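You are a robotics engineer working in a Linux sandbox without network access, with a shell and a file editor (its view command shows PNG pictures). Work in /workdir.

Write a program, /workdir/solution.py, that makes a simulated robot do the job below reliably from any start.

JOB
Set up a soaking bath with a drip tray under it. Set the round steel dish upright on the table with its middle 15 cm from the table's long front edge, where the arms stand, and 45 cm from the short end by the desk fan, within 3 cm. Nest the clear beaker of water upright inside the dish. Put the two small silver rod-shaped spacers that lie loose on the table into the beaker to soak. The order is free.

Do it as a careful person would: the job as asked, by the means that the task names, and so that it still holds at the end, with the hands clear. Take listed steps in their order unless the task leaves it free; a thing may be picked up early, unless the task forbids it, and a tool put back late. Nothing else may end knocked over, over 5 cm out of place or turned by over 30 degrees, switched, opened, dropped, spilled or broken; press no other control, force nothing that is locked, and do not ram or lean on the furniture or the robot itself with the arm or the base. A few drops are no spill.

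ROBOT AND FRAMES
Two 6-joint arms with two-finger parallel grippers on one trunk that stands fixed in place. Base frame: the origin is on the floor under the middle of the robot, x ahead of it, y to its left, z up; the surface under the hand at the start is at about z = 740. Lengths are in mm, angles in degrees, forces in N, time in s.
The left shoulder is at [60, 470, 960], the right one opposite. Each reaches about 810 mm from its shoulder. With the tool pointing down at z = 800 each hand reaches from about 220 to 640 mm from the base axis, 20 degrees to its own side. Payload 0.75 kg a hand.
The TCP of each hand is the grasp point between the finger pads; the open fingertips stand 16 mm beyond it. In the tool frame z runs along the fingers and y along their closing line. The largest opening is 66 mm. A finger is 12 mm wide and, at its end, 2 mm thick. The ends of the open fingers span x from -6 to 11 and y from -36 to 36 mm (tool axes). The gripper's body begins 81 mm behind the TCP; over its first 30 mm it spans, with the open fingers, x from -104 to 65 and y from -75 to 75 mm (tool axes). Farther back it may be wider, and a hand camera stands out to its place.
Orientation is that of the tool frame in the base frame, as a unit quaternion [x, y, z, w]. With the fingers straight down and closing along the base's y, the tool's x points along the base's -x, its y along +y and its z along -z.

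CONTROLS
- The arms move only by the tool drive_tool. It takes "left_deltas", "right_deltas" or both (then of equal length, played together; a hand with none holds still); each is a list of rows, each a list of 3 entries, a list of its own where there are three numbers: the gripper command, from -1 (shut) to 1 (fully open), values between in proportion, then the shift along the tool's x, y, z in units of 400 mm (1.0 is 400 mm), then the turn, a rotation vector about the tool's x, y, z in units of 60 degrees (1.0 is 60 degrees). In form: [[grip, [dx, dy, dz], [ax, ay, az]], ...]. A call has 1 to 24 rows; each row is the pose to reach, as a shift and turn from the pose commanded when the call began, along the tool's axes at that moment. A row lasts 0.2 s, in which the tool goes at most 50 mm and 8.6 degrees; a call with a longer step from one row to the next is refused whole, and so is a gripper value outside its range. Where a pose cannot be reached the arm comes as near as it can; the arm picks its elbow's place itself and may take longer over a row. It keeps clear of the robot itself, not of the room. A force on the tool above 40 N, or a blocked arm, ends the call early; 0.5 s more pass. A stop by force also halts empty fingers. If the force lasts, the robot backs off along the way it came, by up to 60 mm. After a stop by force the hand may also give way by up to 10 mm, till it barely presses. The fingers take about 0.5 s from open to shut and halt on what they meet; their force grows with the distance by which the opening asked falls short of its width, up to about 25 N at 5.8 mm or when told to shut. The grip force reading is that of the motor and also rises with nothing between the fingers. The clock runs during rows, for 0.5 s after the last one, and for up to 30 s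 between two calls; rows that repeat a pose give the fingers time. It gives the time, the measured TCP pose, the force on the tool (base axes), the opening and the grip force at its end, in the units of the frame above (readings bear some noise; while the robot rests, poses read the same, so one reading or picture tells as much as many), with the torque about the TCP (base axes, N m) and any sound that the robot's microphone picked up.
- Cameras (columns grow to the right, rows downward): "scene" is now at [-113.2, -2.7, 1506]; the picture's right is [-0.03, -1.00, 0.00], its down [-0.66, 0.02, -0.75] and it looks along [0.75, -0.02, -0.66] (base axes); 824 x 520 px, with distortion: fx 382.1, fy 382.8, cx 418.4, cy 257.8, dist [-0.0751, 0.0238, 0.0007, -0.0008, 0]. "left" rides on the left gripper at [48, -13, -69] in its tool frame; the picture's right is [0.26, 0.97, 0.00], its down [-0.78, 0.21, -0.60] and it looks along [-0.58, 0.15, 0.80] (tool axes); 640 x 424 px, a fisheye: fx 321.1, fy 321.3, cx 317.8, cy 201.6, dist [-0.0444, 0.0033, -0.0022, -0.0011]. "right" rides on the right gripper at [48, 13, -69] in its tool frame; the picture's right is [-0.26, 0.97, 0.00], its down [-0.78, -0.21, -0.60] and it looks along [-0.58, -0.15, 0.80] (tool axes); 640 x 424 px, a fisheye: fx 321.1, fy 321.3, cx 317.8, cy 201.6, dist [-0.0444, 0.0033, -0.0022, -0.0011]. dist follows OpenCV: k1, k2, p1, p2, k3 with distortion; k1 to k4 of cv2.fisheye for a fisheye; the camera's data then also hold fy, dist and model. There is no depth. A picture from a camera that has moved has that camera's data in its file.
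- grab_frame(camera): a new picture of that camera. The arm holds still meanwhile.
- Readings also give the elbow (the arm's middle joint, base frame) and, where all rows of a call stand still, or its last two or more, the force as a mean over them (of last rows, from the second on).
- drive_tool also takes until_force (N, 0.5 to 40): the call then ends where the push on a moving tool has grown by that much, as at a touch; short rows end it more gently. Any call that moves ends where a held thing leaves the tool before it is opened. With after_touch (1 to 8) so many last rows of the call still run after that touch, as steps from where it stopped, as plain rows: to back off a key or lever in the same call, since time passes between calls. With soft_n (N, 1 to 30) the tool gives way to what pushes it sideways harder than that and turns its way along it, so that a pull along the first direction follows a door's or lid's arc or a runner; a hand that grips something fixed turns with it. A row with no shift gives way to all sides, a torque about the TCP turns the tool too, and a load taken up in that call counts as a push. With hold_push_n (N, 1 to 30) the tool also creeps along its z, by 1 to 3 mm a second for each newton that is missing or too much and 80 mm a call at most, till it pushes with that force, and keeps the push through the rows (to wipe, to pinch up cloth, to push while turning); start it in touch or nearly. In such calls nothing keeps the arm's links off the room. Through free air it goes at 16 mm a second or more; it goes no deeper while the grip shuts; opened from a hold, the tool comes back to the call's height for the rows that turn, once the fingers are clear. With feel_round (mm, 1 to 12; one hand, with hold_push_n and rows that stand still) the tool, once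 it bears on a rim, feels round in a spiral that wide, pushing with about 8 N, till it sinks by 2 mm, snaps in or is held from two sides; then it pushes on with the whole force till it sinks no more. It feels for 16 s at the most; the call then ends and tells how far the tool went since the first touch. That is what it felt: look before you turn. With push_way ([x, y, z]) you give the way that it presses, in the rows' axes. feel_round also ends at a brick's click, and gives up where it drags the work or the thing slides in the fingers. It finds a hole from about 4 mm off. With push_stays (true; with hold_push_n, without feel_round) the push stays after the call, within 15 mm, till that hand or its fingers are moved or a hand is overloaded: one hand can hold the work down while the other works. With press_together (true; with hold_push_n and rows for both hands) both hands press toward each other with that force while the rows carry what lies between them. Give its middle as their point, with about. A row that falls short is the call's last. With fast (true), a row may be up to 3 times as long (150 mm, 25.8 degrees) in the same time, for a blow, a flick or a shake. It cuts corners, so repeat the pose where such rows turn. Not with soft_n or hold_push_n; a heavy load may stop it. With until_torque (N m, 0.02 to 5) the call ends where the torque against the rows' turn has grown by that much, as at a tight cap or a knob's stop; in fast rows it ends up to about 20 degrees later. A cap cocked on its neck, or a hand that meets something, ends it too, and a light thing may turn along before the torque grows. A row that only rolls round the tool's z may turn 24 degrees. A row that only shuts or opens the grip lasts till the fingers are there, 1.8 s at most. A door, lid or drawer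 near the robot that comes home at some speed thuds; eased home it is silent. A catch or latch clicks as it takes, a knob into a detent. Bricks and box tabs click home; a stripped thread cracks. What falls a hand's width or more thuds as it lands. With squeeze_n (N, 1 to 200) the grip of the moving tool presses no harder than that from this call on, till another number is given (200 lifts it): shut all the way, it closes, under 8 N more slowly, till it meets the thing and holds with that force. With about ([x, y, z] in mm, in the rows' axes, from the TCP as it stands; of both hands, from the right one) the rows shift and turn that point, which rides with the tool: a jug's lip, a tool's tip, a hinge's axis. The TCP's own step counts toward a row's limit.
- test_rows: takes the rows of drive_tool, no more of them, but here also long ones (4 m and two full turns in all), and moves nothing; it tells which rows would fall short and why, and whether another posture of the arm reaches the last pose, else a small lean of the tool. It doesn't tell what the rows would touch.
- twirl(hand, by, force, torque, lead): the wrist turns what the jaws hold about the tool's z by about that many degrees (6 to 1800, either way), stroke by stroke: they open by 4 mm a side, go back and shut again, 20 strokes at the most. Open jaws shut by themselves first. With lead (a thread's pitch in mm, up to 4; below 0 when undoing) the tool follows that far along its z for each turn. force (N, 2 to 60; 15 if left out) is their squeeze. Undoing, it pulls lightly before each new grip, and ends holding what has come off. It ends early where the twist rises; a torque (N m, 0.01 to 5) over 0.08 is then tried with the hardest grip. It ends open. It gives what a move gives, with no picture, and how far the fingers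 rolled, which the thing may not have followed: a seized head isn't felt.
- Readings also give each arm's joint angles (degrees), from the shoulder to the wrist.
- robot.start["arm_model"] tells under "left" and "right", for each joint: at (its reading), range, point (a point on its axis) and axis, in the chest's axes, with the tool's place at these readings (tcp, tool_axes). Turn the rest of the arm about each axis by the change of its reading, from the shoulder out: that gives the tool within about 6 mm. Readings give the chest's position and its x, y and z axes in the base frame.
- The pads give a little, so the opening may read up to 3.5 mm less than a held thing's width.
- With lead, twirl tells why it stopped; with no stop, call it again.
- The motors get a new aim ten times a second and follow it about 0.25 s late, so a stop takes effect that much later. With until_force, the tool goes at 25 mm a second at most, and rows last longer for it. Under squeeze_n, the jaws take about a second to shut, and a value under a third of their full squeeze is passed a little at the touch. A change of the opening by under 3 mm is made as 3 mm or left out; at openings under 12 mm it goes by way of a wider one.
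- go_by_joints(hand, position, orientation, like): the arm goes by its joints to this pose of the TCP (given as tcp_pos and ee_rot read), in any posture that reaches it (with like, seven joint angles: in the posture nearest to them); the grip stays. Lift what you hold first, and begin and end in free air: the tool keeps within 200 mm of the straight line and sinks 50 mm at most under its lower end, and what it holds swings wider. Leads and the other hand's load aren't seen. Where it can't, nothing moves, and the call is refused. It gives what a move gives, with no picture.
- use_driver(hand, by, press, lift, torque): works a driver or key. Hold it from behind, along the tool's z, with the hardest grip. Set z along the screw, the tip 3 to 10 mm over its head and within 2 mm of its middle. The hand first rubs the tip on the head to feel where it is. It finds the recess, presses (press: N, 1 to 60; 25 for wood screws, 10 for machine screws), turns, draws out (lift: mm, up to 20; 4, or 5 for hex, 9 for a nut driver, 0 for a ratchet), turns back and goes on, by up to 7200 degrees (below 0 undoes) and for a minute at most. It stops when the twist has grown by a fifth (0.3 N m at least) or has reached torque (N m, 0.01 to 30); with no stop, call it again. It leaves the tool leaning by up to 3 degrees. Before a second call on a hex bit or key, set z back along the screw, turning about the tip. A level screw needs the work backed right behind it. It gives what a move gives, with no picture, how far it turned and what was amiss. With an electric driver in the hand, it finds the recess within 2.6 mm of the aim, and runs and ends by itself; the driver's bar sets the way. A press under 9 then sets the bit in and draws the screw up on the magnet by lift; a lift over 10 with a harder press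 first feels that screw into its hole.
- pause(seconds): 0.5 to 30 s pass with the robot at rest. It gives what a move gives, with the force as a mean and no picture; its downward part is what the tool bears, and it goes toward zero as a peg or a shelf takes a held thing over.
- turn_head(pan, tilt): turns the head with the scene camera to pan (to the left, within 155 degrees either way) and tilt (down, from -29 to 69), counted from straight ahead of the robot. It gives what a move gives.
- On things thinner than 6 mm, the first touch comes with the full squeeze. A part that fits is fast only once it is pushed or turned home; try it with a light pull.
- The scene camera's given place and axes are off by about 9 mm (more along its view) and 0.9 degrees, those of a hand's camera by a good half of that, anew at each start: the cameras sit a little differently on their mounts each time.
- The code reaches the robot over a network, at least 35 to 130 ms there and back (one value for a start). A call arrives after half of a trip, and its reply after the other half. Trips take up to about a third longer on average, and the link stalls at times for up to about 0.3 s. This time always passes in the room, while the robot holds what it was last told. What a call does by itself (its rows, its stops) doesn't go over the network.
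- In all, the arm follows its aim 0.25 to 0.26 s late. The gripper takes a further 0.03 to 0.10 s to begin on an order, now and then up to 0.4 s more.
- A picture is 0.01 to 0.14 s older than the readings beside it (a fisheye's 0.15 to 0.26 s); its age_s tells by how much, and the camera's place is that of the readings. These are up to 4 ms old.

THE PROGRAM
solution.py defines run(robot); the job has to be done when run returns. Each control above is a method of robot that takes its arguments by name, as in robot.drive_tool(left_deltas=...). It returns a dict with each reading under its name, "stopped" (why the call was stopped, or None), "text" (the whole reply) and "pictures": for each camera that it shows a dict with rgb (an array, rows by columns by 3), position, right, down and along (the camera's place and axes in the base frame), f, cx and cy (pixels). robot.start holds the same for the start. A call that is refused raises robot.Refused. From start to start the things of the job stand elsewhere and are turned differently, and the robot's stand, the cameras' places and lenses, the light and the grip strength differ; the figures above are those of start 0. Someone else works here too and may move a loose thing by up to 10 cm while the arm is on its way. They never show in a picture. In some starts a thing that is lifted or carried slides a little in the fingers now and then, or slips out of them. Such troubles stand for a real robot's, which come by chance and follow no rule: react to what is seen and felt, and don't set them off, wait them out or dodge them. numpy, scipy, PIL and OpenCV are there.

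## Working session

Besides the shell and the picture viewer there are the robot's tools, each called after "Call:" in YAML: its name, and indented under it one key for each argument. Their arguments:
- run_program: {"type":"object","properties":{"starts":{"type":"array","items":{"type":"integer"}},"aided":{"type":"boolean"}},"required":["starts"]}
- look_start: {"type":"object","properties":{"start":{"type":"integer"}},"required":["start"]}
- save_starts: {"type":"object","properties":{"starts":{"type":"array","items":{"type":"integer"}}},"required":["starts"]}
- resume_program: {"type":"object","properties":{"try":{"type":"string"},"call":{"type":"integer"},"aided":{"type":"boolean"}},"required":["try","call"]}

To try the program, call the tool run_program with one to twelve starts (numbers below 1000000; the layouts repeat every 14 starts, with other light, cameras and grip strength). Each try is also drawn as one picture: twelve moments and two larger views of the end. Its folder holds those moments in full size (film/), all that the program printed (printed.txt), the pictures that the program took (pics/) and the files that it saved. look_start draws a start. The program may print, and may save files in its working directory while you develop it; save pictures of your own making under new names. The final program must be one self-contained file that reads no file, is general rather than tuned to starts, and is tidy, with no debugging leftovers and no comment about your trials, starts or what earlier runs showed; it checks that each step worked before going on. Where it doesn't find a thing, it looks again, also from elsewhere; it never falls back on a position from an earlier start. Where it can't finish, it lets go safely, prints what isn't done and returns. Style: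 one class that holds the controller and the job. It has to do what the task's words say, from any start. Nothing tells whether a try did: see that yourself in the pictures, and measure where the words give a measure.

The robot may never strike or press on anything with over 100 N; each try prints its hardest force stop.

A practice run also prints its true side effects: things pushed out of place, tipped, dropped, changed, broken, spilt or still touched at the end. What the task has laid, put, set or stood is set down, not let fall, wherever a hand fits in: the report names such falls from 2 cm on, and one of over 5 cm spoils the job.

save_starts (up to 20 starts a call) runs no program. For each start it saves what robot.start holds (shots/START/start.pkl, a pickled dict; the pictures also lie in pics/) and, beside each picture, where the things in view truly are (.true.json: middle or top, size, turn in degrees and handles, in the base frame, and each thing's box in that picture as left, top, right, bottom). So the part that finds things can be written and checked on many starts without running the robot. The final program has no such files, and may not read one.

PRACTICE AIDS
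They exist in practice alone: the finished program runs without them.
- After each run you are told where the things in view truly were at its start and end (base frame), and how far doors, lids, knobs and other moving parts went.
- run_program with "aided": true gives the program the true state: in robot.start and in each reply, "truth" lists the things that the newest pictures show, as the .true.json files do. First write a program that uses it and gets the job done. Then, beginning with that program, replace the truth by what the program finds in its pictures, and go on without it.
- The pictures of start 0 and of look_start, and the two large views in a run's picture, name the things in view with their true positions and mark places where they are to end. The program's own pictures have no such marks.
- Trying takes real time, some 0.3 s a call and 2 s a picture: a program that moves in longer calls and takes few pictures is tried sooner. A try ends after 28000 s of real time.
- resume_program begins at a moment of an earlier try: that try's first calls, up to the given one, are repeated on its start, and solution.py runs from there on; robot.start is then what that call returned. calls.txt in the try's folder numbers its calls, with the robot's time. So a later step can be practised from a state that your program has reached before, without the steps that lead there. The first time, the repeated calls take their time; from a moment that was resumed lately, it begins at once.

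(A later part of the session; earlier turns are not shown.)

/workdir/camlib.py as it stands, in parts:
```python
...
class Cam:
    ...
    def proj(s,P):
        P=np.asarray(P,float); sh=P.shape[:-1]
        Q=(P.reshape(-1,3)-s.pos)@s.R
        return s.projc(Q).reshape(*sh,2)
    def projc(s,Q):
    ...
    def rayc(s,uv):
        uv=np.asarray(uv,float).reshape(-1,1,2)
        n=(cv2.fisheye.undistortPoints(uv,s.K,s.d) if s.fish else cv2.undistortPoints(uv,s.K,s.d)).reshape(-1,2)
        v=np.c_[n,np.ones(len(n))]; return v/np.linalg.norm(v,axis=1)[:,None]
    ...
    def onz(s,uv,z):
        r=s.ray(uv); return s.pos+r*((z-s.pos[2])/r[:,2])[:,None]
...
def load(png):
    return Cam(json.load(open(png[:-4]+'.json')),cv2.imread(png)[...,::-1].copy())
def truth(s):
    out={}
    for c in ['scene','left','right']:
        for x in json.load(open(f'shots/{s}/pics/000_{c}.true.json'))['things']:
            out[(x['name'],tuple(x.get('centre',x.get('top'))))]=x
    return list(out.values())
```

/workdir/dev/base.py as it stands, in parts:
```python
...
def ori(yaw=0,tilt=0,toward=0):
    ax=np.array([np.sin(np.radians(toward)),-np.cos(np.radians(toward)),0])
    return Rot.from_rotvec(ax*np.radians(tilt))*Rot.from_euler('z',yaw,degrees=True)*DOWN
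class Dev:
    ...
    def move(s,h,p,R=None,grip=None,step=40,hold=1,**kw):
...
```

Call:
resume_program:
  try: "003_start0"
  call: 93
  aided: true

```text
start 0: the program ran to its end; ended at 133 s after 77 calls; force stops 0; side effects: beaker is still touched; picture: runs/004_start0/film.png
truly, at the start (base frame, mm): steel parts dish middle [437.0, 204.0, 761.0], turned -9.0 degrees; table front strip top [435.0, -170.0, 740.0], turned -90.0 degrees; lab beaker middle [437.0, -201.0, 787.0], turned -122.0 degrees; 20 mm steel spacer middle [515.0, -264.0, 743.0], turned -10.0 degrees; 20 mm steel spacer middle [512.0, -139.0, 743.0], turned -180.0 degrees; kitchen scale tare button middle [575.0, 245.0, 759.0], slid to -0.0 (shut 0.0, open 2.0); sponge middle [630.0, 155.0, 756.0]; soldering iron middle [681.0, 50.0, 778.0], turned -90.0 degrees; soldering iron cord middle [642.0, -13.0, 748.0]; soldering iron rest middle [668.0, 50.0, 761.0], turned -90.0 degrees; cell tester button middle [606.0, -250.0, 763.0], slid to -0.0 (shut 0.0, open 2.0); green practice board middle [610.0, -120.0, 744.0], turned -84.0 degrees
truly, at the end (base frame, mm): steel parts dish middle [462.0, -34.0, 761.0], turned -5.0 degrees; table front strip top [435.0, -170.0, 740.0], turned -90.0 degrees; lab beaker middle [442.0, -170.0, 900.0], turned -114.0 degrees; 20 mm steel spacer middle [547.0, -70.0, 743.0], turned -14.0 degrees; 20 mm steel spacer middle [512.0, -139.0, 743.0], turned -180.0 degrees; green practice board middle [610.0, -120.0, 744.0], turned -84.0 degrees; orange cell tester middle [635.0, -250.0, 754.0], turned -90.0 degrees; green rechargeable cell middle [583.0, -355.0, 747.0], turned -95.0 degrees; soldering iron cord middle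 [642.0, -13.0, 748.0]; blue rechargeable cell middle [625.0, -358.0, 747.0], turned -91.0 degrees; orange rechargeable cell middle [659.0, -361.0, 747.0], turned -87.0 degrees; soldering iron middle [681.0, 50.0, 778.0], turned -90.0 degrees; kitchen scale tare button middle [575.0, 245.0, 759.0], slid to -0.0 (shut 0.0, open 2.0); blue memory card middle [590.0, -440.0, 741.0], turned -98.0 degrees; soldering iron rest middle [668.0, 50.0, 761.0], turned -90.0 degrees; purple rechargeable cell middle [701.0, -364.0, 747.0], turned -83.0 degrees
truly, parts that move: kitchen scale tare button slides from 0 (shut) to 2 (open) mm: -0 at the start, -0 to -0 on the way, -0 at the end; cell tester button slides from 0 (shut) to 2 (open) mm: -0 at the start, -0 to -0 on the way, -0 at the end; soldering station switch slides from 0 (shut) to 14 (open) mm: 0 at the start, 0 to 0 on the way, 0 at the end; soldering heat dial turns from 0 (shut) to 200 (open) degrees: 0 at the start, 0 to 0 on the way, 0 at the end; card writer button slides from 0 (shut) to 2 (open) mm: -0 at the start, -0 to -0 on the way, -0 at the end
0 19.2 None []
[([460.0, -26.0, 801.0], -115.0, 0), ([547.0, -70.0, 743.0], -14.0, 0), ([512.0, -139.0, 743.0], -180.0, 0)]
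t=112.4 right cmd [402.  123.9 799.4] err [  59.7 -153.2    8.8] rot [ 0.3 -0.1 -5.8] F [18.1, 19.1, 8.0] gap 0.0 19.3 None []
[([461.0, -26.0, 801.0], -115.0, 0), ([547.0, -70.0, 743.0], -14.0, 0), ([512.0, -139.0, 743.0], -180.0, 0)]
t=113.7 right cmd [402.  123.9 794.4] err [  60.7 -152.2   14. ] rot [ 0.8 -0.5 -5.8] F [17.0, 18.3, 11.3] gap 0.0 17.9 None []
[([461.0, -25.0, 801.0], -114.0, 0), ([547.0, -70.0, 743.0], -14.0, 0), ([512.0, -139.0, 743.0], -180.0, 0)]
t=115.0 right cmd [402.  123.9 789.4] err [  61.6 -151.    18.8] rot [ 1.  -0.7 -5.7] F [11.3, 11.5, 12.8] gap 0.0 19.3 None []
[([462.0, -24.0, 801.0], -114.0, 0), ([547.0, -70.0, 743.0], -14.0, 0), ([512.0, -139.0, 743.0], -180.0, 0)]
t=116.3 right cmd [402.  123.9 784.4] err [  62.6 -150.2   23.8] rot [ 1.5 -1.  -5.8] F [15.2, 15.9, 15.9] gap 0.0 19.0 None []
[([463.0, -24.0, 802.0], -114.0, 0), ([547.0, -70.0, 743.0], -14.0, 0), ([512.0, -139.0, 743.0], -180.0, 0)]
t=117.6 right cmd [402.  123.9 779.4] err [  63.2 -149.3   29.1] rot [ 1.7 -1.1 -5.8] F [5.6, 5.7, 17.8] gap 0.0 18.9 None []
[([463.0, -23.0, 802.0], -114.0, 0), ([547.0, -70.0, 743.0], -14.0, 0), ([512.0, -139.0, 743.0], -180.0, 0)]
t=118.9 right cmd [402.  123.9 774.4] err [  64.3 -148.2   34.2] rot [ 2.2 -1.5 -5.8] F [12.4, 12.8, 20.3] gap 0.0 19.4 None []
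[([464.0, -22.0, 802.0], -114.0, 0), ([547.0, -70.0, 743.0], -14.0, 0), ([512.0, -139.0, 743.0], -180.0, 0)]
t=120.2 right cmd [402.  123.9 769.4] err [  65.8 -146.4   38.9] rot [ 2.6 -1.9 -5.8] F [-4.7, -6.3, 19.2] gap 0.0 19.2 None []
[([465.0, -21.0, 801.0], -114.0, 0), ([547.0, -70.0, 743.0], -14.0, 0), ([512.0, -139.0, 743.0], -180.0, 0)]
t=121.5 right cmd [402.  123.9 794.4] err [  61.8 -150.5   14.2] rot [ 1.4 -0.9 -5.8] F [1.4, 0.9, 4.2] gap 0.0 18.8 None []
t=128.5 right cmd [402.  123.9 794.4] err [  62.2 -150.    18. ] rot [ 1.5 -0.8 -5.8] F [-5.4, -5.5, 1.3] gap 1.4 0.1 None []
[([464.0, -22.0, 803.0], -113.0, 2), ([547.0, -70.0, 743.0], -14.0, 0), ([512.0, -139.0, 743.0], -180.0, 0)]
t=130.8 right cmd [402.  123.9 909.4] err [  56.6 -156.7  -32.6] rot [-0.5  0.6 -5.8] F [-4.6, -5.4, -3.9] gap 1.6 0.1 None []
[([459.0, -28.0, 867.0], -113.0, 0), ([547.0, -70.0, 743.0], -14.0, 0), ([512.0, -139.0, 743.0], -180.0, 0)]
t=132.9 right cmd [400. -19. 950.] err [  41.9 -154.5  -38.3] rot [-0.7  1.3 -5.8] F [17.1, 14.3, -1.9] gap 3.1 0.0 None []
```

```bash
cd /workdir; head -36 runs/004_start0/printed.txt | cut -c1-160; cat > mont.py <<'E'
from camlib import *
import sys
def mont(ims,cols=3,f=1.,out='v/a.png'):
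    ims=list(ims)
    while len(ims)%cols: ims.append(ims[0]*0)
    im=np.vstack([np.hstack(ims[i:i+cols]) for i in range(0,len(ims),cols)])
    cv2.imwrite(out,cv2.resize(im,None,fx=f,fy=f,interpolation=cv2.INTER_AREA if f<1 else cv2.INTER_CUBIC))
if __name__=='__main__':
    L=pickle.load(open(sys.argv[1]+'/log.pkl','rb'))
    mont([L[int(i)]['pic']['rgb'][...,::-1] for i in sys.argv[3:]],3,float(sys.argv[2]))
E
python3 mont.py runs/004_start0 0.8 0 1 2 7 8 9 10 11 15
```

```text
t=82.2 right cmd [ 470. -264.  900.] err [ -2.    1.7 -12. ] rot [-0.2  1.4  0.1] F [16.0, 8.7, -1.6] gap 26.3 0.1 None []
t=83.8 right cmd [ 515. -264.  820.] err [-2.4  1.1  2. ] rot [0.4 0.3 0. ] F [-14.7, -6.4, 3.7] gap 26.3 0.0 None []
t=84.8 right cmd [ 516.7 -264.8  818.6] err [-2.2  2.   2.1] rot [0.4 0.2 0. ] F [-13.9, -5.3, 2.3] gap 26.3 0.2 None []
t=86.0 right cmd [ 515. -264.  780.] err [3.5 2.7 5.7] rot [ 0.6 -0.3  0. ] F [3.8, 1.6, 4.9] gap 26.3 0.0 None []
t=87.0 right cmd [ 512.5 -265.9  776. ] err [2.8 3.2 4.3] rot [ 0.6 -0.2  0. ] F [3.9, 1.7, 5.2] gap 26.3 0.0 None []
t=88.1 right cmd [ 512.5 -265.9  761. ] err [2.5 2.8 5.6] rot [ 0.6 -0.3 -0.1] F [3.4, 1.1, 5.1] gap 26.3 0.1 None []
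t=89.3 right cmd [ 512.5 -265.9  756. ] err [2.2 2.8 4.4] rot [ 0.6 -0.2 -0.1] F [-0.5, 0.3, 5.0] gap 26.3 0.0 None []
t=90.4 right cmd [ 512.5 -265.9  751. ] err [2.  2.5 5.1] rot [ 0.4 -0.2 -0.1] F [-0.7, -2.2, 6.4] gap 26.3 0.2 None []
t=91.6 right cmd [ 512.5 -265.9  746. ] err [ 2.2  2.7 10. ] rot [ 0.6 -0.2 -0.1] F [-2.5, -2.2, 14.1] gap 26.8 1.9 None []
t=92.7 right cmd [ 512.5 -265.9  741. ] err [ 2.4  2.9 14.9] rot [ 0.7 -0.3 -0.1] F [-9.6, -4.7, 20.8] gap 27.2 3.0 None []
t=93.9 right cmd [ 512.5 -265.9  748. ] err [2.2 2.9 7.9] rot [ 0.6 -0.3 -0.1] F [-0.7, -1.2, 12.5] gap 27.2 1.8 None []
t=95.5 right cmd [ 512.5 -265.9  748. ] err [3.4 0.8 7.5] rot [ 0.7 -0.4 -0.3] F [-1.4, -2.1, 9.8] gap 4.9 25.1 None []
[([516.0, -263.0, 743.0], -11.0, 0), ([512.0, -139.0, 743.0], -180.0, 0)]
t=97.6 right cmd [ 512.5 -265.9  836. ] err [ -5.5  -1.  -18.1] rot [-0.3  2.1 -0.2] F [0.3, -0.4, -9.0] gap 4.9 25.1 None []
[([507.0, -265.0, 805.0], -11.0, 2), ([512.0, -139.0, 743.0], -180.0, 0)]
t=99.3 right cmd [ 515. -264.  920.] err [ -2.9  -0.1 -17.8] rot [-0.2  2.1  0. ] F [-0.4, -0.4, -7.6] gap 4.9 25.2 None []
t=101.0 right cmd [453. -19. 920.] err [  37.6 -149.3    2.9] rot [ 0.6  0.2 -6. ] F [-5.8, -3.5, -3.1] gap 0.0 18.9 stopped in row 3 (right hand): the held thi
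t=102.2 right cmd [453. -19. 880.] err [  40.2 -147.5   12. ] rot [ 1.  -0.5 -6. ] F [2.7, 2.4, 5.4] gap 0.0 19.2 None []
t=103.6 right cmd [424.9  84.2 871.6] err [  49.9 -148.8    9.2] rot [ 0.7 -0.1 -5.8] F [-16.1, -16.1, -1.7] gap 0.0 19.3 None []
t=104.7 right cmd [409.6 116.1 871. ] err [  54.3 -146.3   11.3] rot [ 0.9 -0.6 -5.8] F [-2.4, -4.4, 2.4] gap 0.0 19.6 None []
t=105.6 right cmd [402.  123.9 869.4] err [  61.  -154.3   10.5] rot [ 0.7 -0.3 -5.8] F [-5.4, -7.0, 2.8] gap 0.0 18.9 None []
[([453.0, -19.0, 801.0], -118.0, 0), ([547.0, -70.0, 743.0], -14.0, 0), ([512.0, -139.0, 743.0], -180.0, 0)]
t=107.0 right cmd [402.  123.9 839.4] err [  57.  -157.5  -13.3] rot [-1.3  1.3 -5.8] F [12.8, 14.8, -3.9] gap 0.0 19.7 None []
[([454.0, -21.0, 801.0], -117.0, 0), ([547.0, -70.0, 743.0], -14.0, 0), ([512.0, -139.0, 743.0], -180.0, 0)]
t=108.5 right cmd [402.  123.9 819.4] err [  57.2 -156.    -7.2] rot [-0.7  0.8 -5.8] F [19.9, 22.3, -1.5] gap 0.0 19.7 None []
[([459.0, -26.0, 801.0], -115.0, 0), ([547.0, -70.0, 743.0], -14.0, 0), ([512.0, -139.0, 743.0], -180.0, 0)]
t=109.8 right cmd [402.  123.9 809.4] err [  58.3 -154.9   -0.5] rot [-0.1  0.3 -5.8] F [9.5, 10.4, -0.1] gap 0.0 19.1 None []
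[([460.0, -27.0, 801.0], -115.0, 0), ([547.0, -70.0, 743.0], -14.0, 0), ([512.0, -139.0, 743.0], -180.0, 0)]
t=111.1 right cmd [402.  123.9 804.4] err [  59.3 -154.     4. ] rot [ 0.1  0.1 -5.8] F [15.2, 16.9, 3.2] gap 0.0 19.2 None []
[([460.0, -26.0, 801.0], -115.0, 0), ([547.0, -70.0, 743.0], -14.0, 0), ([512.0, -139.0, 743.0], -180.0, 0)]
t=112.4 right cmd [402.  123.9 799.4] err [  59.7 -153.2    8.8] rot [ 0.3 -0.1 -5.8] F [18.1, 19.1, 8.0] gap 0.0 19.3 None []
[([461.0, -26.0, 801.0], -115.0, 0), ([547.0, -70.0, 743.0], -14.0, 0), ([512.0, -139.0, 743.0], -180.0, 0)]
t=113.7 right cmd [402.  123.9 794.4] err [  60.7 -152.2   14. ] rot [ 0.8 -0.5 -5.8] F [17.0, 18.3, 11.3] gap 0.0 17.9 None []
[([461.0, -25.0, 801.0], -114.0, 0), ([547.0, -70.0, 743.0], -14.0, 0), ([512.0, -139.0, 743.0], -180.0, 0)]
t=115.0 right cmd [402.  123.9 789.4] err [  61.6 -151.    18.8] rot [ 1.  -0.7 -5.7] F [11.3, 11.5, 12.8] gap 0.0 19.3 None []
[([462.0, -24.0, 801.0], -114.0, 0), ([547.0, -70.0, 743.0], -14.0, 0), ([512.0, -139.0, 743.0], -180.0, 0)]
```

View /workdir/v/a.png

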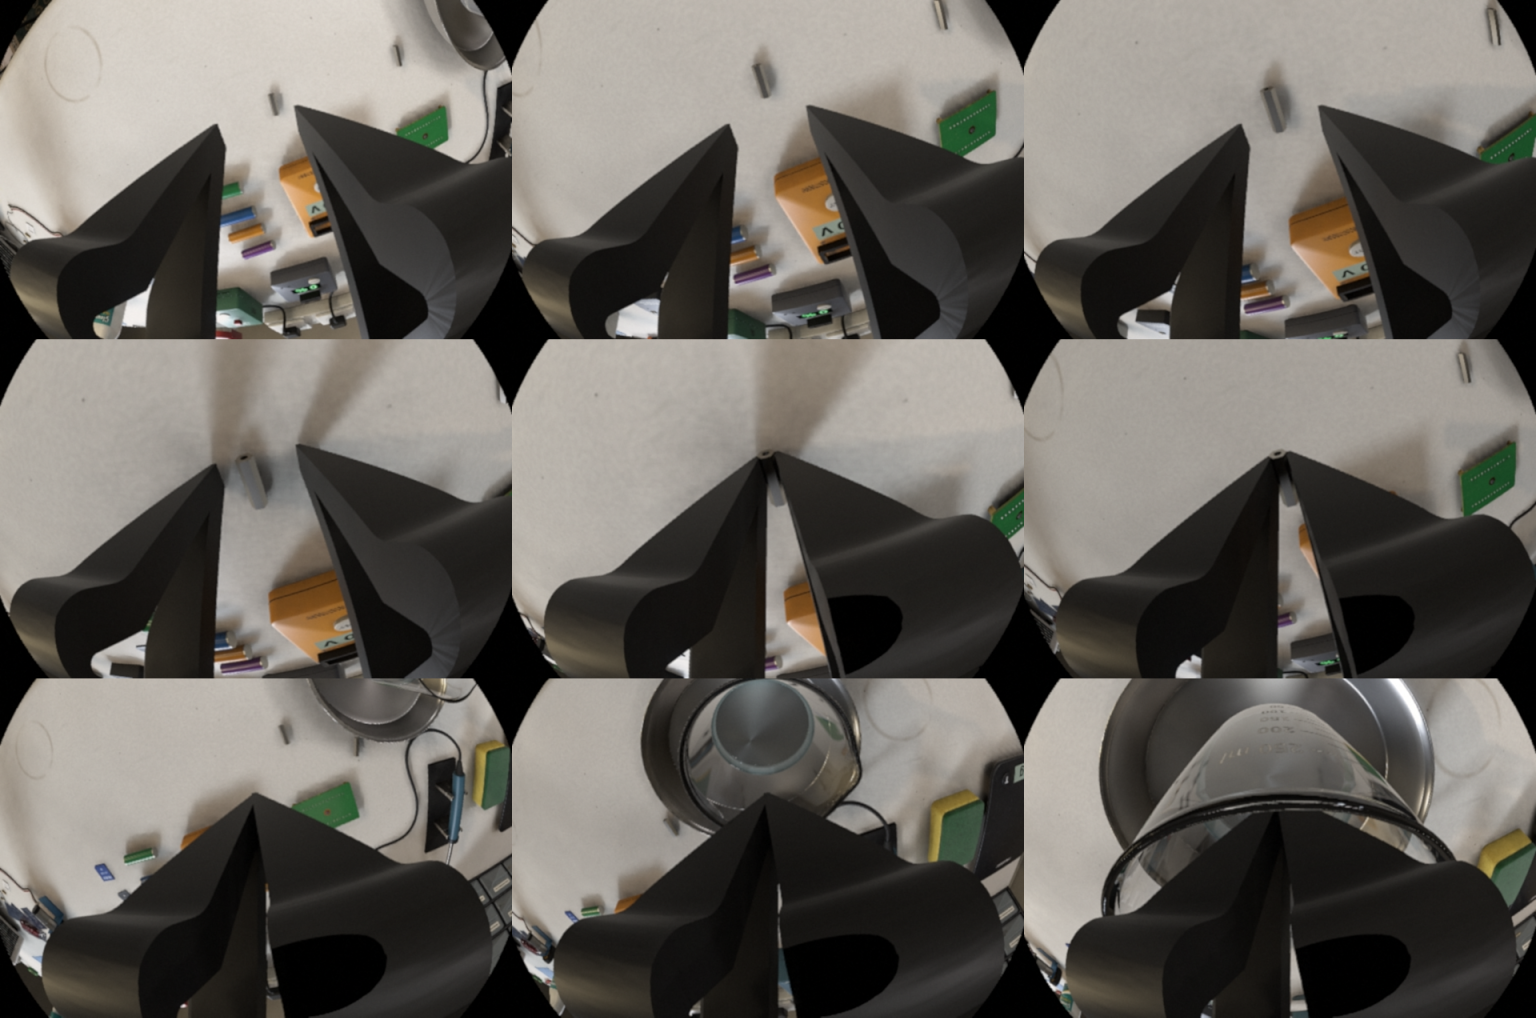

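```bash
cd /workdir; grep -o 'stopped.*' runs/004_start0/printed.txt | cut -c1-400; cat > t3.py <<'E'
from camlib import *
from mont import mont
ims=[]
def crop(cam,P,half,size=300):
    u=cam.proj(np.array([P],float))[0]
    return cv2.resize(cv2.getRectSubPix(cam.rgb,(2*half,2*half),tuple(map(float,u))),(size,size),interpolation=cv2.INTER_CUBIC)[...,::-1]
for k,z,half in [('beaker',800,40),('dish',770,48)]:
  for s in [1,5,8,9,10,12]:
    cam=load(f'shots/{s}/pics/000_scene.png')
    x=[x for x in truth(s) if k in x['name']][0]
    ims.append(crop(cam,[*x['centre'][:2],z],half))
for k,z,half,c in [('beaker',800,70,'right'),('dish',770,90,'left')]:
  for s in [1,3,8,9,11,12]:
    cam=load(f'shots/{s}/pics/000_{c}.png')
    x=[x for x in truth(s) if k in x['name']][0]
    ims.append(crop(cam,[*x['centre'][:2],z],half))
mont(ims,6)
E
python3 t3.py
```

```text
stopped in row 3 (right hand): the held thing left the tool; the commanded pose is now the measured one []
```

View /workdir/v/a.png

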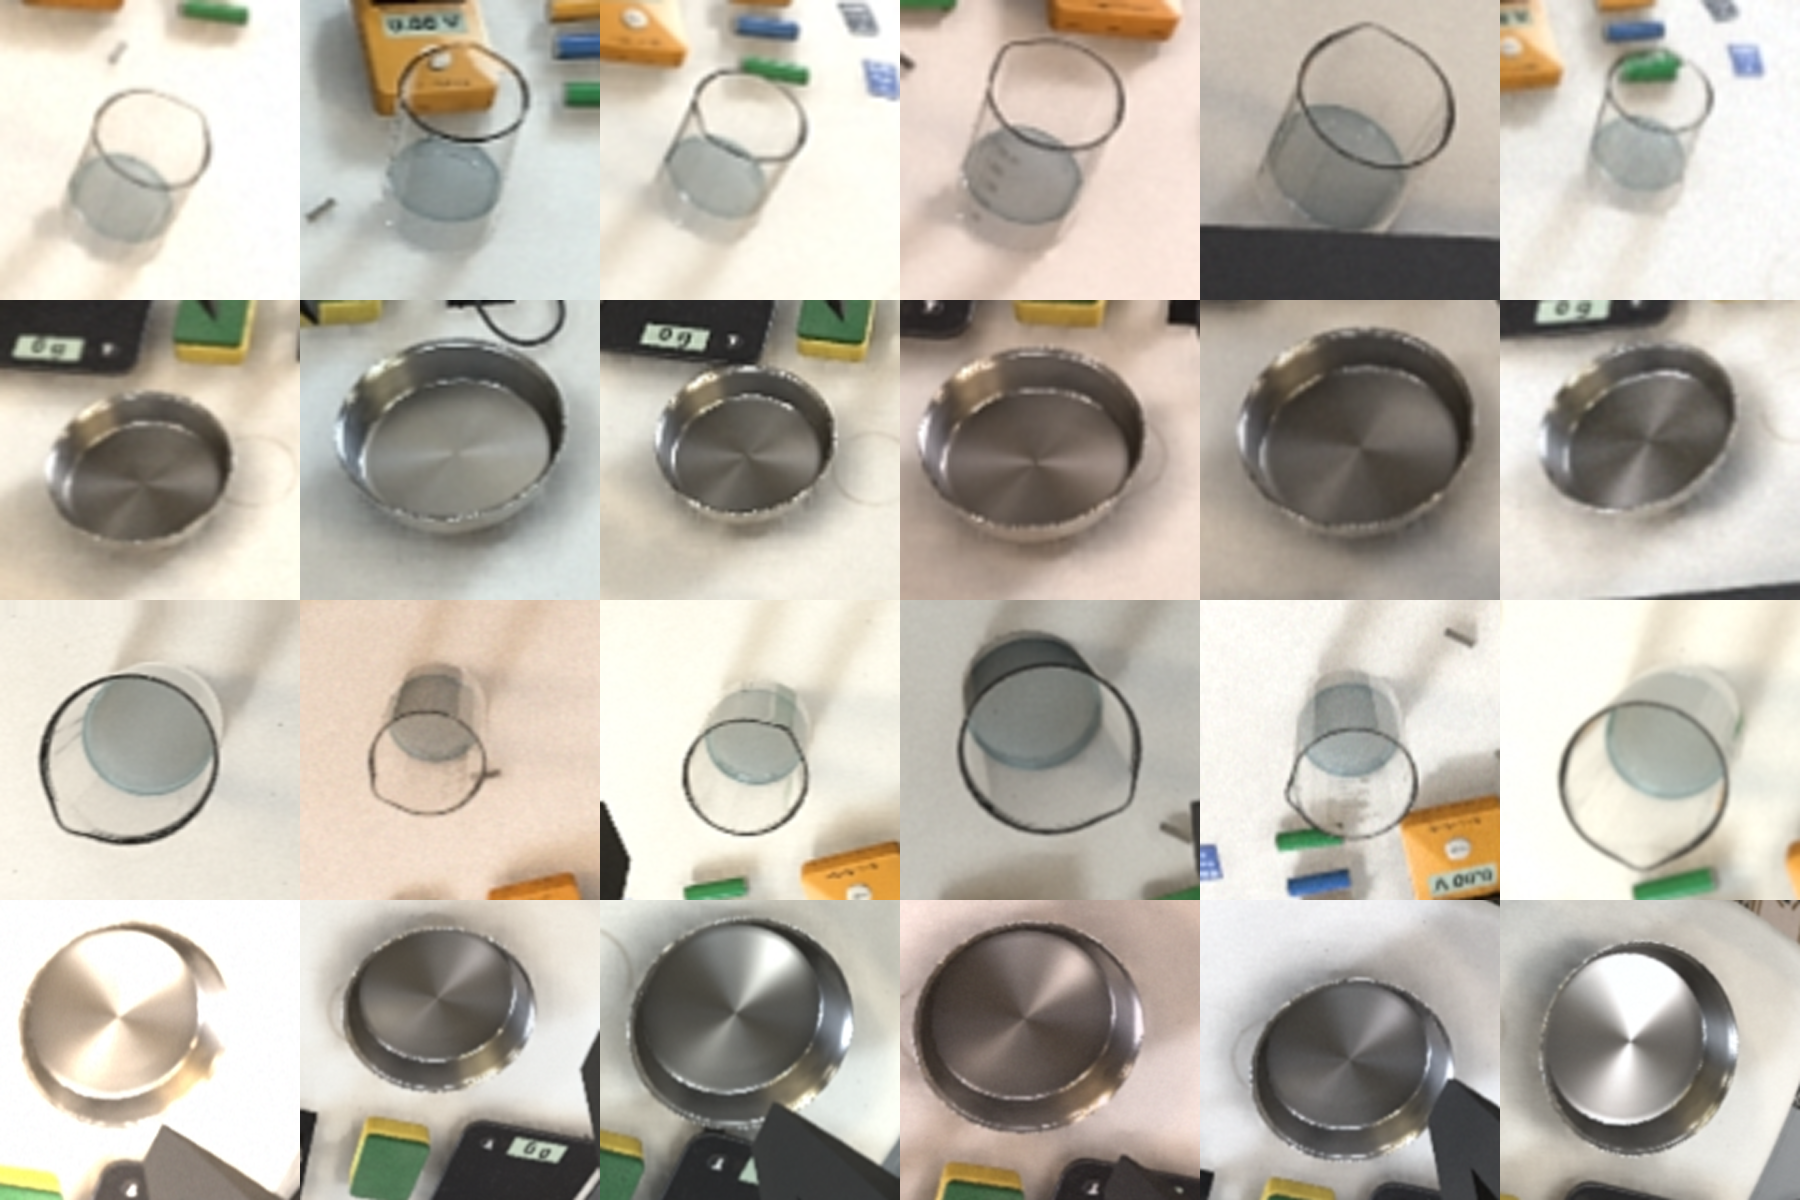

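```bash
cd /workdir; cat > ba.py <<'E'
# offline: SIFT bundle adjustment of hand pictures, anchored on true beaker rim
from camlib import *
import sys
from scipy.optimize import least_squares
from scipy.sparse import lil_matrix
from scipy import ndimage as ndi
np.set_printoptions(precision=1,suppress=True,linewidth=200)
L=[l for l in pickle.load(open(sys.argv[1]+'/log.pkl','rb')) if l['cam']==sys.argv[2]][:int(sys.argv[3])]
h=sys.argv[2]
cams=[Cam(l['pic']) for l in L]
sift=cv2.SIFT_create(contrastThreshold=0.02); F=[]
G=[cv2.cvtColor(c.rgb,cv2.COLOR_RGB2GRAY) for c in cams]
fing=cv2.dilate((np.percentile(G,90,axis=0)<100).astype(np.uint8),np.ones((15,15)))
for c,g in zip(cams,G):
    k,d=sift.detectAndCompute(cv2.resize(g,None,fx=2,fy=2,interpolation=cv2.INTER_CUBIC),cv2.resize(1-fing,None,fx=2,fy=2)); uv=(np.array([p.pt for p in k])+.5)/2-.5-0.125
    F.append((uv,d))
par={}
def find(a):
    while par.setdefault(a,a)!=a: a=par[a]
    return a
bf=cv2.BFMatcher()
for i in range(len(L)):
    for j in range(i):
        m=[a for a,b in bf.knnMatch(F[i][1],F[j][1],k=2) if a.distance<.7*b.distance]
        if len(m)<12: continue
        a=cams[i].rayc(F[i][0][[x.queryIdx for x in m]]); b=cams[j].rayc(F[j][0][[x.trainIdx for x in m]])
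        E,ok=cv2.findEssentialMat(a[:,:2]/a[:,2:],b[:,:2]/b[:,2:],np.eye(3),cv2.RANSAC,.999,.003)
        ra=a@cams[i].R.T; rb=b@cams[j].R.T
        for x,o,p,q in zip(m,ok.ravel(),ra,rb):
            if o and p[2]<-.2 and q[2]<-.2:
                P=cams[i].pos+p*(760-cams[i].pos[2])/p[2]; Q=cams[j].pos+q*(760-cams[j].pos[2])/q[2]
                if np.linalg.norm(P-Q)<80: par[find((i,x.queryIdx))]=find((j,x.trainIdx))
tr={}
for a in list(par): tr.setdefault(find(a),[]).append(a)
tr=[t for t in tr.values() if len(t)>=3 and len({a[0] for a in t})==len(t)]
tr=sorted(tr,key=len)[::-1][:500]
X=np.array([cams[t[0][0]].onz(F[t[0][0]][0][t[0][1]],750)[0] for t in tr])
ob=np.array([(a[0],k,*F[a[0]][0][a[1]]) for k,t in enumerate(tr) for a in t]); ci=ob[:,0].astype(int); pi=ob[:,1].astype(int)
print(len(tr),len(ob),np.bincount(ci))
tcp=np.array([l['read'][h+'_tcp_pos'] for l in L]); R0=np.array([c.R for c in cams]); P0=np.array([c.pos for c in cams]); n=len(L)
def poses(v):
    w=v[:6*n].reshape(n,6); D=Rot.from_rotvec(np.radians(w[:,:3])).as_matrix()
    return D@R0,tcp+w[:,3:]+np.einsum('nij,nj->ni',D,P0-tcp)
def res(v):
    R,P=poses(v); Y=v[6*n:].reshape(-1,3); w=v[:6*n].reshape(n,6)
    Q=np.einsum('nji,nj->ni',R[ci],Y[pi]-P[ci])
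    return np.r_[(cams[0].projc(Q)-ob[:,2:]).ravel()/.5,(w/[8,8,8,5,5,5]).ravel(),(Y-X).ravel()/300]
S=lil_matrix((2*len(ob)+6*n+X.size,6*n+X.size))
for k in range(len(ob)):
    S[2*k:2*k+2,6*ci[k]:6*ci[k]+6]=1; S[2*k:2*k+2,6*n+3*pi[k]:6*n+3*pi[k]+3]=1
for k in range(6*n+X.size): S[2*len(ob)+k,k]=1
from scipy.optimize._numdiff import approx_derivative,group_columns
from scipy.sparse.linalg import spsolve
from scipy.sparse import diags
S=S.tocsr(); grp=group_columns(S); v=np.r_[np.zeros(6*n),X.ravel()]
for it in range(40):
    r=res(v); J=approx_derivative(res,v,method='2-point',abs_step=1e-4,sparsity=(S,grp)); w=np.ones(len(r)); sc=max(1.5,30*.7**it); w[:2*len(ob)]=1/(1+(r[:2*len(ob)]/sc)**2)
    v=v-spsolve((J.T@diags(w)@J).tocsc(),J.T@(w*r))
print('med',np.median(abs(res(v)[:2*len(ob)]))*.5)
for i in range(n):
    w=v[6*i:6*i+6]; Rt=Rot.from_quat(L[i]['read'][h+'_ee_rot'])
    print(i,tcp[i],'w',w[:3],'t',w[3:],'wtool',Rt.inv().apply(w[:3]),np.array(L[i]['read'][h+'_joint angles'])[[0,1,3,4,5,6]])
Y=v[6*n:].reshape(-1,3); print('z pct',np.percentile(Y[:,2],[5,10,25,50]))
E
time python3 ba.py runs/002_start0 right 28
```

```text
500 4670 [293 251 319 196 312 255 338 197 325 254 193  69  76  76  77  74  77  79  67 141  64  87  63  62 272 120  52 281]
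med 0.13158790230801287
0 [ 379.9 -198.8 1006. ] w [ 0.2  0.1 -1.6] t [ 3.   8.  -7.7] wtool [-0.2  0.1  1.6] [40.3 11.8 85.1  0.1 82.6 40.1]
1 [ 380.1 -121.5 1002.4] w [ 0.4  0.3 -1.5] t [ 4.  -1.7 -9. ] wtool [-0.3  0.3  1.5] [47.4 23.1 69.   0.1 87.7 47.2]
2 [ 380.  -197.3  990.8] w [ 0.3 -0.  -1.7] t [ 2.5  8.1 -6.3] wtool [-0.3  0.   1.6] [40.4 13.6 85.4  0.1 82.2 40.3]
3 [ 380.5 -277.5  993.9] w [ 0.2 -0.2 -1.6] t [ 1.  16.8 -5. ] wtool [-0.2 -0.2  1.6] [30.9  4.7 97.   0.2 79.4 30.7]
4 [ 379.5 -201.6 1002.3] w [ 0.3  0.  -1.6] t [ 2.1  8.  -7.9] wtool [-0.3  0.   1.6] [40.  11.6 86.1  0.2 82.  39.7]
5 [ 302.1 -200.   994.7] w [ 0.4  0.1 -1.6] t [12.1  9.8 -7.2] wtool [-0.5  0.2  1.6] [48.1  2.5 99.5  0.1 78.9 47.9]
6 [ 377.9 -201.1 1002.3] w [ 0.3  0.  -1.6] t [ 2.6  7.9 -7.5] wtool [-0.3  0.   1.6] [40.2 11.4 86.3  0.1 81.9 40. ]
7 [ 438.8 -199.9 1002.7] w [ 0.2  0.  -1.6] t [-4.3  6.7 -8.2] wtool [-0.2 -0.   1.6] [35.4 21.3 71.7  0.1 86.7 35.3]
8 [ 383.3 -200.2  990.8] w [ 0.3  0.  -1.6] t [ 1.7  7.9 -6.4] wtool [-0.3  0.   1.6] [39.8 13.8 85.2  0.1 82.3 39.6]
9 [ 382.4 -199.1  927.2] w [ 0.1 -0.  -1.7] t [0.5 7.4 2.7] wtool [-0.1 -0.   1.7] [40.  15.5 95.2  0.1 68.5 39.7]
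10 [ 379.3 -101.9  923. ] w [ 0.2  0.2 -1.7] t [ 2.3 -4.5  0.5] wtool [-0.2  0.2  1.7] [49.  28.4 75.6  0.1 75.7 48.8]
11 [379.5 -53.1 853. ] w [-0.2  0.1 -1.9] t [ 0.8 -9.2  6.4] wtool [0.2 0.1 1.9] [52.5 40.9 67.5  0.  71.8 52.3]
12 [383.1 -48.1 807.6] w [-0.5 -0.3 -2.1] t [-1.3 -9.4 12.1] wtool [ 0.5 -0.3  2.1] [52.6 45.2 68.7  0.  65.4 52.4]
13 [381.3 -47.3 802.7] w [-0.5 -0.3 -2.1] t [-1.2 -9.5 11.9] wtool [ 0.5 -0.3  2.1] [52.8 45.9 68.5  0.  65.4 52.6]
14 [381.6 -44.7 802.9] w [-0.5 -0.3 -2.1] t [ -1. -10.  12.] wtool [ 0.5 -0.3  2.1] [52.9 46.3 67.5  0.  65.9 52.8]
15 [382.  -41.7 803.2] w [-0.5 -0.2 -2.1] t [ -1.2 -10.5  12. ] wtool [ 0.5 -0.3  2.1] [53.1 46.8 66.6  0.  66.4 52.9]
16 [381.7 -42.2 802.5] w [-0.5 -0.2 -2.1] t [ -0.8 -10.2  12.4] wtool [ 0.5 -0.2  2.1] [53.1 46.8 66.7  0.  66.3 52.9]
17 [379.3 -45.4 797.9] w [-0.5 -0.3 -2.1] t [ -0.9 -10.1  12.6] wtool [ 0.5 -0.3  2.1] [53.1 46.8 67.7 -0.1 65.9 52.9]
18 [378.7 -49.1 794.1] w [-0.6 -0.4 -2.2] t [-1.2 -9.6 12.8] wtool [ 0.6 -0.3  2.2] [52.9 46.8 68.5 -0.1 65.5 52.8]
19 [378.2 -50.4 931.4] w [ 0.2  0.3 -1.6] t [  3.  -10.3  -2.2] wtool [-0.2  0.3  1.6] [52.8 38.9 55.9  0.  87.2 52.7]
20 [ 379.5 -148.2  939.3] w [ 0.3  0.  -1.7] t [ 2.3  6.3 -1.1] wtool [-0.3 -0.1  1.7] [45.2 22.3 82.4  0.1 76.9 15. ]
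21 [ 379.4 -149.5  939.7] w [ 0.5  0.  -1.7] t [ 1.1 10.2 -1.4] wtool [-0.3 -0.4  1.7] [ 45.   22.   82.8   0.1  76.7 -14.8]
22 [ 379.6 -150.2  940.2] w [ 0.5  0.  -1.9] t [-1.9 13.  -1.4] wtool [-0.1 -0.5  1.9] [ 45.   21.8  82.9  -0.1  76.7 -44.9]
23 [ 379.1 -149.9  940.7] w [ 0.4  0.2 -1.6] t [ 2.9  7.9 -0.8] wtool [-0.4 -0.2  1.6] [45.  21.8 82.9  0.1 76.7 -0.3]
24 [ 379.6 -149.5  941. ] w [ 0.2  0.1 -1.7] t [ 1.8  1.3 -1.2] wtool [-0.2  0.1  1.7] [45.  21.7 82.9  0.2 76.6 44.7]
25 [ 379.7 -149.5  941.9] w [ 0.1  0.2 -1.6] t [-3.8 -3.7 -1.9] wtool [0.1 0.2 1.6] [45.  21.7 82.8  0.2 76.6 89.8]
26 [ 379.7 -149.5  942.2] w [ 0.   0.3 -1.7] t [-11.8  -3.2  -1.4] wtool [0.3 0.1 1.7] [ 45.   21.7  82.8   0.2  76.6 134.6]
27 [ 379.8 -149.2  942.8] w [ 0.2  0.1 -1.7] t [ 1.7  1.3 -1.2] wtool [-0.2  0.1  1.7] [45.  21.6 82.8  0.2 76.6 44.9]
z pct [183.6 187.8 208.7 786.8]
real	0m27.994s
user	0m25.296s
sys	0m1.601s
```

```bash
cd /workdir; sed -i 's#(Y-X).ravel()/300#(Y-X).ravel()/30000#; s#\[8,8,8,5,5,5\]#[20,20,20,3,3,3]#' ba.py; python3 ba.py runs/002_start0 right 28 | cut -c1-90
```

```text
500 4670 [293 251 319 196 312 255 338 197 325 254 193  69  76  76  77  74  77  79  67 141 
med 0.12429419524453067
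0 [ 379.9 -198.8 1006. ] w [ 0.9 -1.6 -0.5] t [ 0.5 -0.5  0.9] wtool [-0.9 -1.6  0.5] [40.
1 [ 380.1 -121.5 1002.4] w [ 1.1 -1.4 -0.4] t [ 0.6 -0.7 -0.2] wtool [-1.1 -1.5  0.4] [47.
2 [ 380.  -197.3  990.8] w [ 0.9 -1.8 -0.5] t [0.6 0.1 0.4] wtool [-0.9 -1.8  0.5] [40.4 1
3 [ 380.5 -277.5  993.9] w [ 0.7 -2.  -0.5] t [ 0.2 -1.1  1.3] wtool [-0.7 -2.   0.5] [30.
4 [ 379.5 -201.6 1002.3] w [ 0.9 -1.7 -0.5] t [-0.4 -0.9  0.2] wtool [-0.9 -1.7  0.5] [40.
5 [ 302.1 -200.   994.7] w [ 1.1 -1.5 -0.5] t [ 0.   0.6 -1.5] wtool [-1.1 -1.5  0.6] [48.
6 [ 377.9 -201.1 1002.3] w [ 1.  -1.7 -0.5] t [-0.  -0.8  0.5] wtool [-0.9 -1.7  0.5] [40.
7 [ 438.8 -199.9 1002.7] w [ 0.8 -1.8 -0.5] t [ 0.8 -1.2  1.2] wtool [-0.8 -1.8  0.5] [35.
8 [ 383.3 -200.2  990.8] w [ 0.9 -1.8 -0.5] t [ 0.2 -0.5  0.4] wtool [-0.9 -1.8  0.5] [39.
9 [ 382.4 -199.1  927.2] w [ 0.9 -1.8 -0.6] t [ 0.4 -0.7  1.3] wtool [-0.9 -1.8  0.6] [40.
10 [ 379.3 -101.9  923. ] w [ 1.  -1.5 -0.5] t [ 0.7 -0.7 -0. ] wtool [-1.  -1.5  0.5] [49
11 [379.5 -53.1 853. ] w [ 1.  -1.4 -0.6] t [ 0.4 -0.2 -0.4] wtool [-1.  -1.4  0.6] [52.5 
12 [383.1 -48.1 807.6] w [ 0.9 -1.7 -0.7] t [-0.3  0.3  0.3] wtool [-0.9 -1.7  0.7] [52.6 
13 [381.3 -47.3 802.7] w [ 0.9 -1.7 -0.7] t [-0.3  0.5 -0.5] wtool [-0.9 -1.7  0.7] [52.8 
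14 [381.6 -44.7 802.9] w [ 0.9 -1.7 -0.7] t [-0.1  0.2 -0.3] wtool [-0.9 -1.7  0.7] [52.9 
15 [382.  -41.7 803.2] w [ 1.  -1.6 -0.6] t [-0.3  0.1 -0.2] wtool [-1.  -1.6  0.6] [53.1 
16 [381.7 -42.2 802.5] w [ 1.  -1.6 -0.6] t [0.1 0.3 0.1] wtool [-1.  -1.6  0.6] [53.1 46.
17 [379.3 -45.4 797.9] w [ 0.9 -1.7 -0.7] t [-0.1  0.3 -0.3] wtool [-0.9 -1.7  0.7] [53.1 
18 [378.7 -49.1 794.1] w [ 0.9 -1.7 -0.8] t [-0.3  0.4 -0.6] wtool [-0.9 -1.7  0.8] [52.9 
19 [378.2 -50.4 931.4] w [ 1.1 -1.4 -0.5] t [ 0.3 -0.4 -0.7] wtool [-1.1 -1.4  0.5] [52.8 
20 [ 379.5 -148.2  939.3] w [ 1.  -1.7 -0.6] t [ 0.9  1.7 -0.1] wtool [-0.  -2.   0.6] [45
21 [ 379.4 -149.5  939.7] w [ 1.2 -1.7 -0.6] t [ 1.2  3.  -0.3] wtool [ 0.9 -1.9  0.6] [ 4
22 [ 379.6 -150.2  940.2] w [ 1.2 -1.7 -0.8] t [ 0.7  4.2 -0.3] wtool [ 1.7 -1.2  0.8] [ 4
23 [ 379.1 -149.9  940.7] w [ 1.1 -1.6 -0.5] t [2.1 1.7 0.3] wtool [ 0.4 -1.9  0.5] [45.  
24 [ 379.6 -149.5  941. ] w [ 1.  -1.6 -0.6] t [ 0.5 -0.7 -0.2] wtool [-1.  -1.6  0.6] [45
25 [ 379.7 -149.5  941.9] w [ 0.9 -1.6 -0.5] t [-2.6 -2.4 -0.9] wtool [-1.8 -0.5  0.5] [45
26 [ 379.7 -149.5  942.2] w [ 0.9 -1.5 -0.5] t [-6.4 -1.8 -0.5] wtool [-1.5  0.9  0.5] [ 4
27 [ 379.8 -149.2  942.8] w [ 1.  -1.6 -0.6] t [ 0.4 -0.7  0. ] wtool [-1.  -1.6  0.6] [45
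z pct [ 13.7  16.8  25.4 762. ]
```

```bash
cd /workdir; cat > dev/e4.py <<'E'
def run(robot):
    d=Dev(robot); rng=np.random.default_rng(int(abs(robot.start['left_tcp_pos'][1])*10)); out=[]
    for h,sg in(('right',-1),('left',1)):
        d.move(h,[380,sg*200,950],ori())
        for k in range(22):
            if k%2==0:
                a=np.radians(rng.uniform(25,55)); r=rng.uniform(380,585)
                p=np.array([60+r*np.cos(a),sg*(470-r*np.sin(a)),rng.uniform(900,960)]); R=ori(rng.uniform(-40,40),rng.uniform(0,12),-sg*45)
            else: p=p+[0,0,rng.choice([-30,30])]
            q0=d.last[h+'_joint angles']
            o=d.move(h,p,R,hold=1,step=30)
            a=dict(o); o2=robot.pause(seconds=0.6); d.last=o2
            out.append(dict(h=h,cmd=(p,R.as_quat()),q0=q0,a={k:v for k,v in a.items() if k.startswith(h)},b={k:v for k,v in o2.items() if k.startswith(h)}))
        d.move(h,[300,sg*300,1000],ori())
    o=d.move('left',[620,-50,950],ori()); print(o['text'],list(o))
    pickle.dump((robot.start['arm_model'],out),open('fr.pkl','wb'))
E
cat dev/base.py dev/e4.py > solution.py
```

```text
(no output)
```

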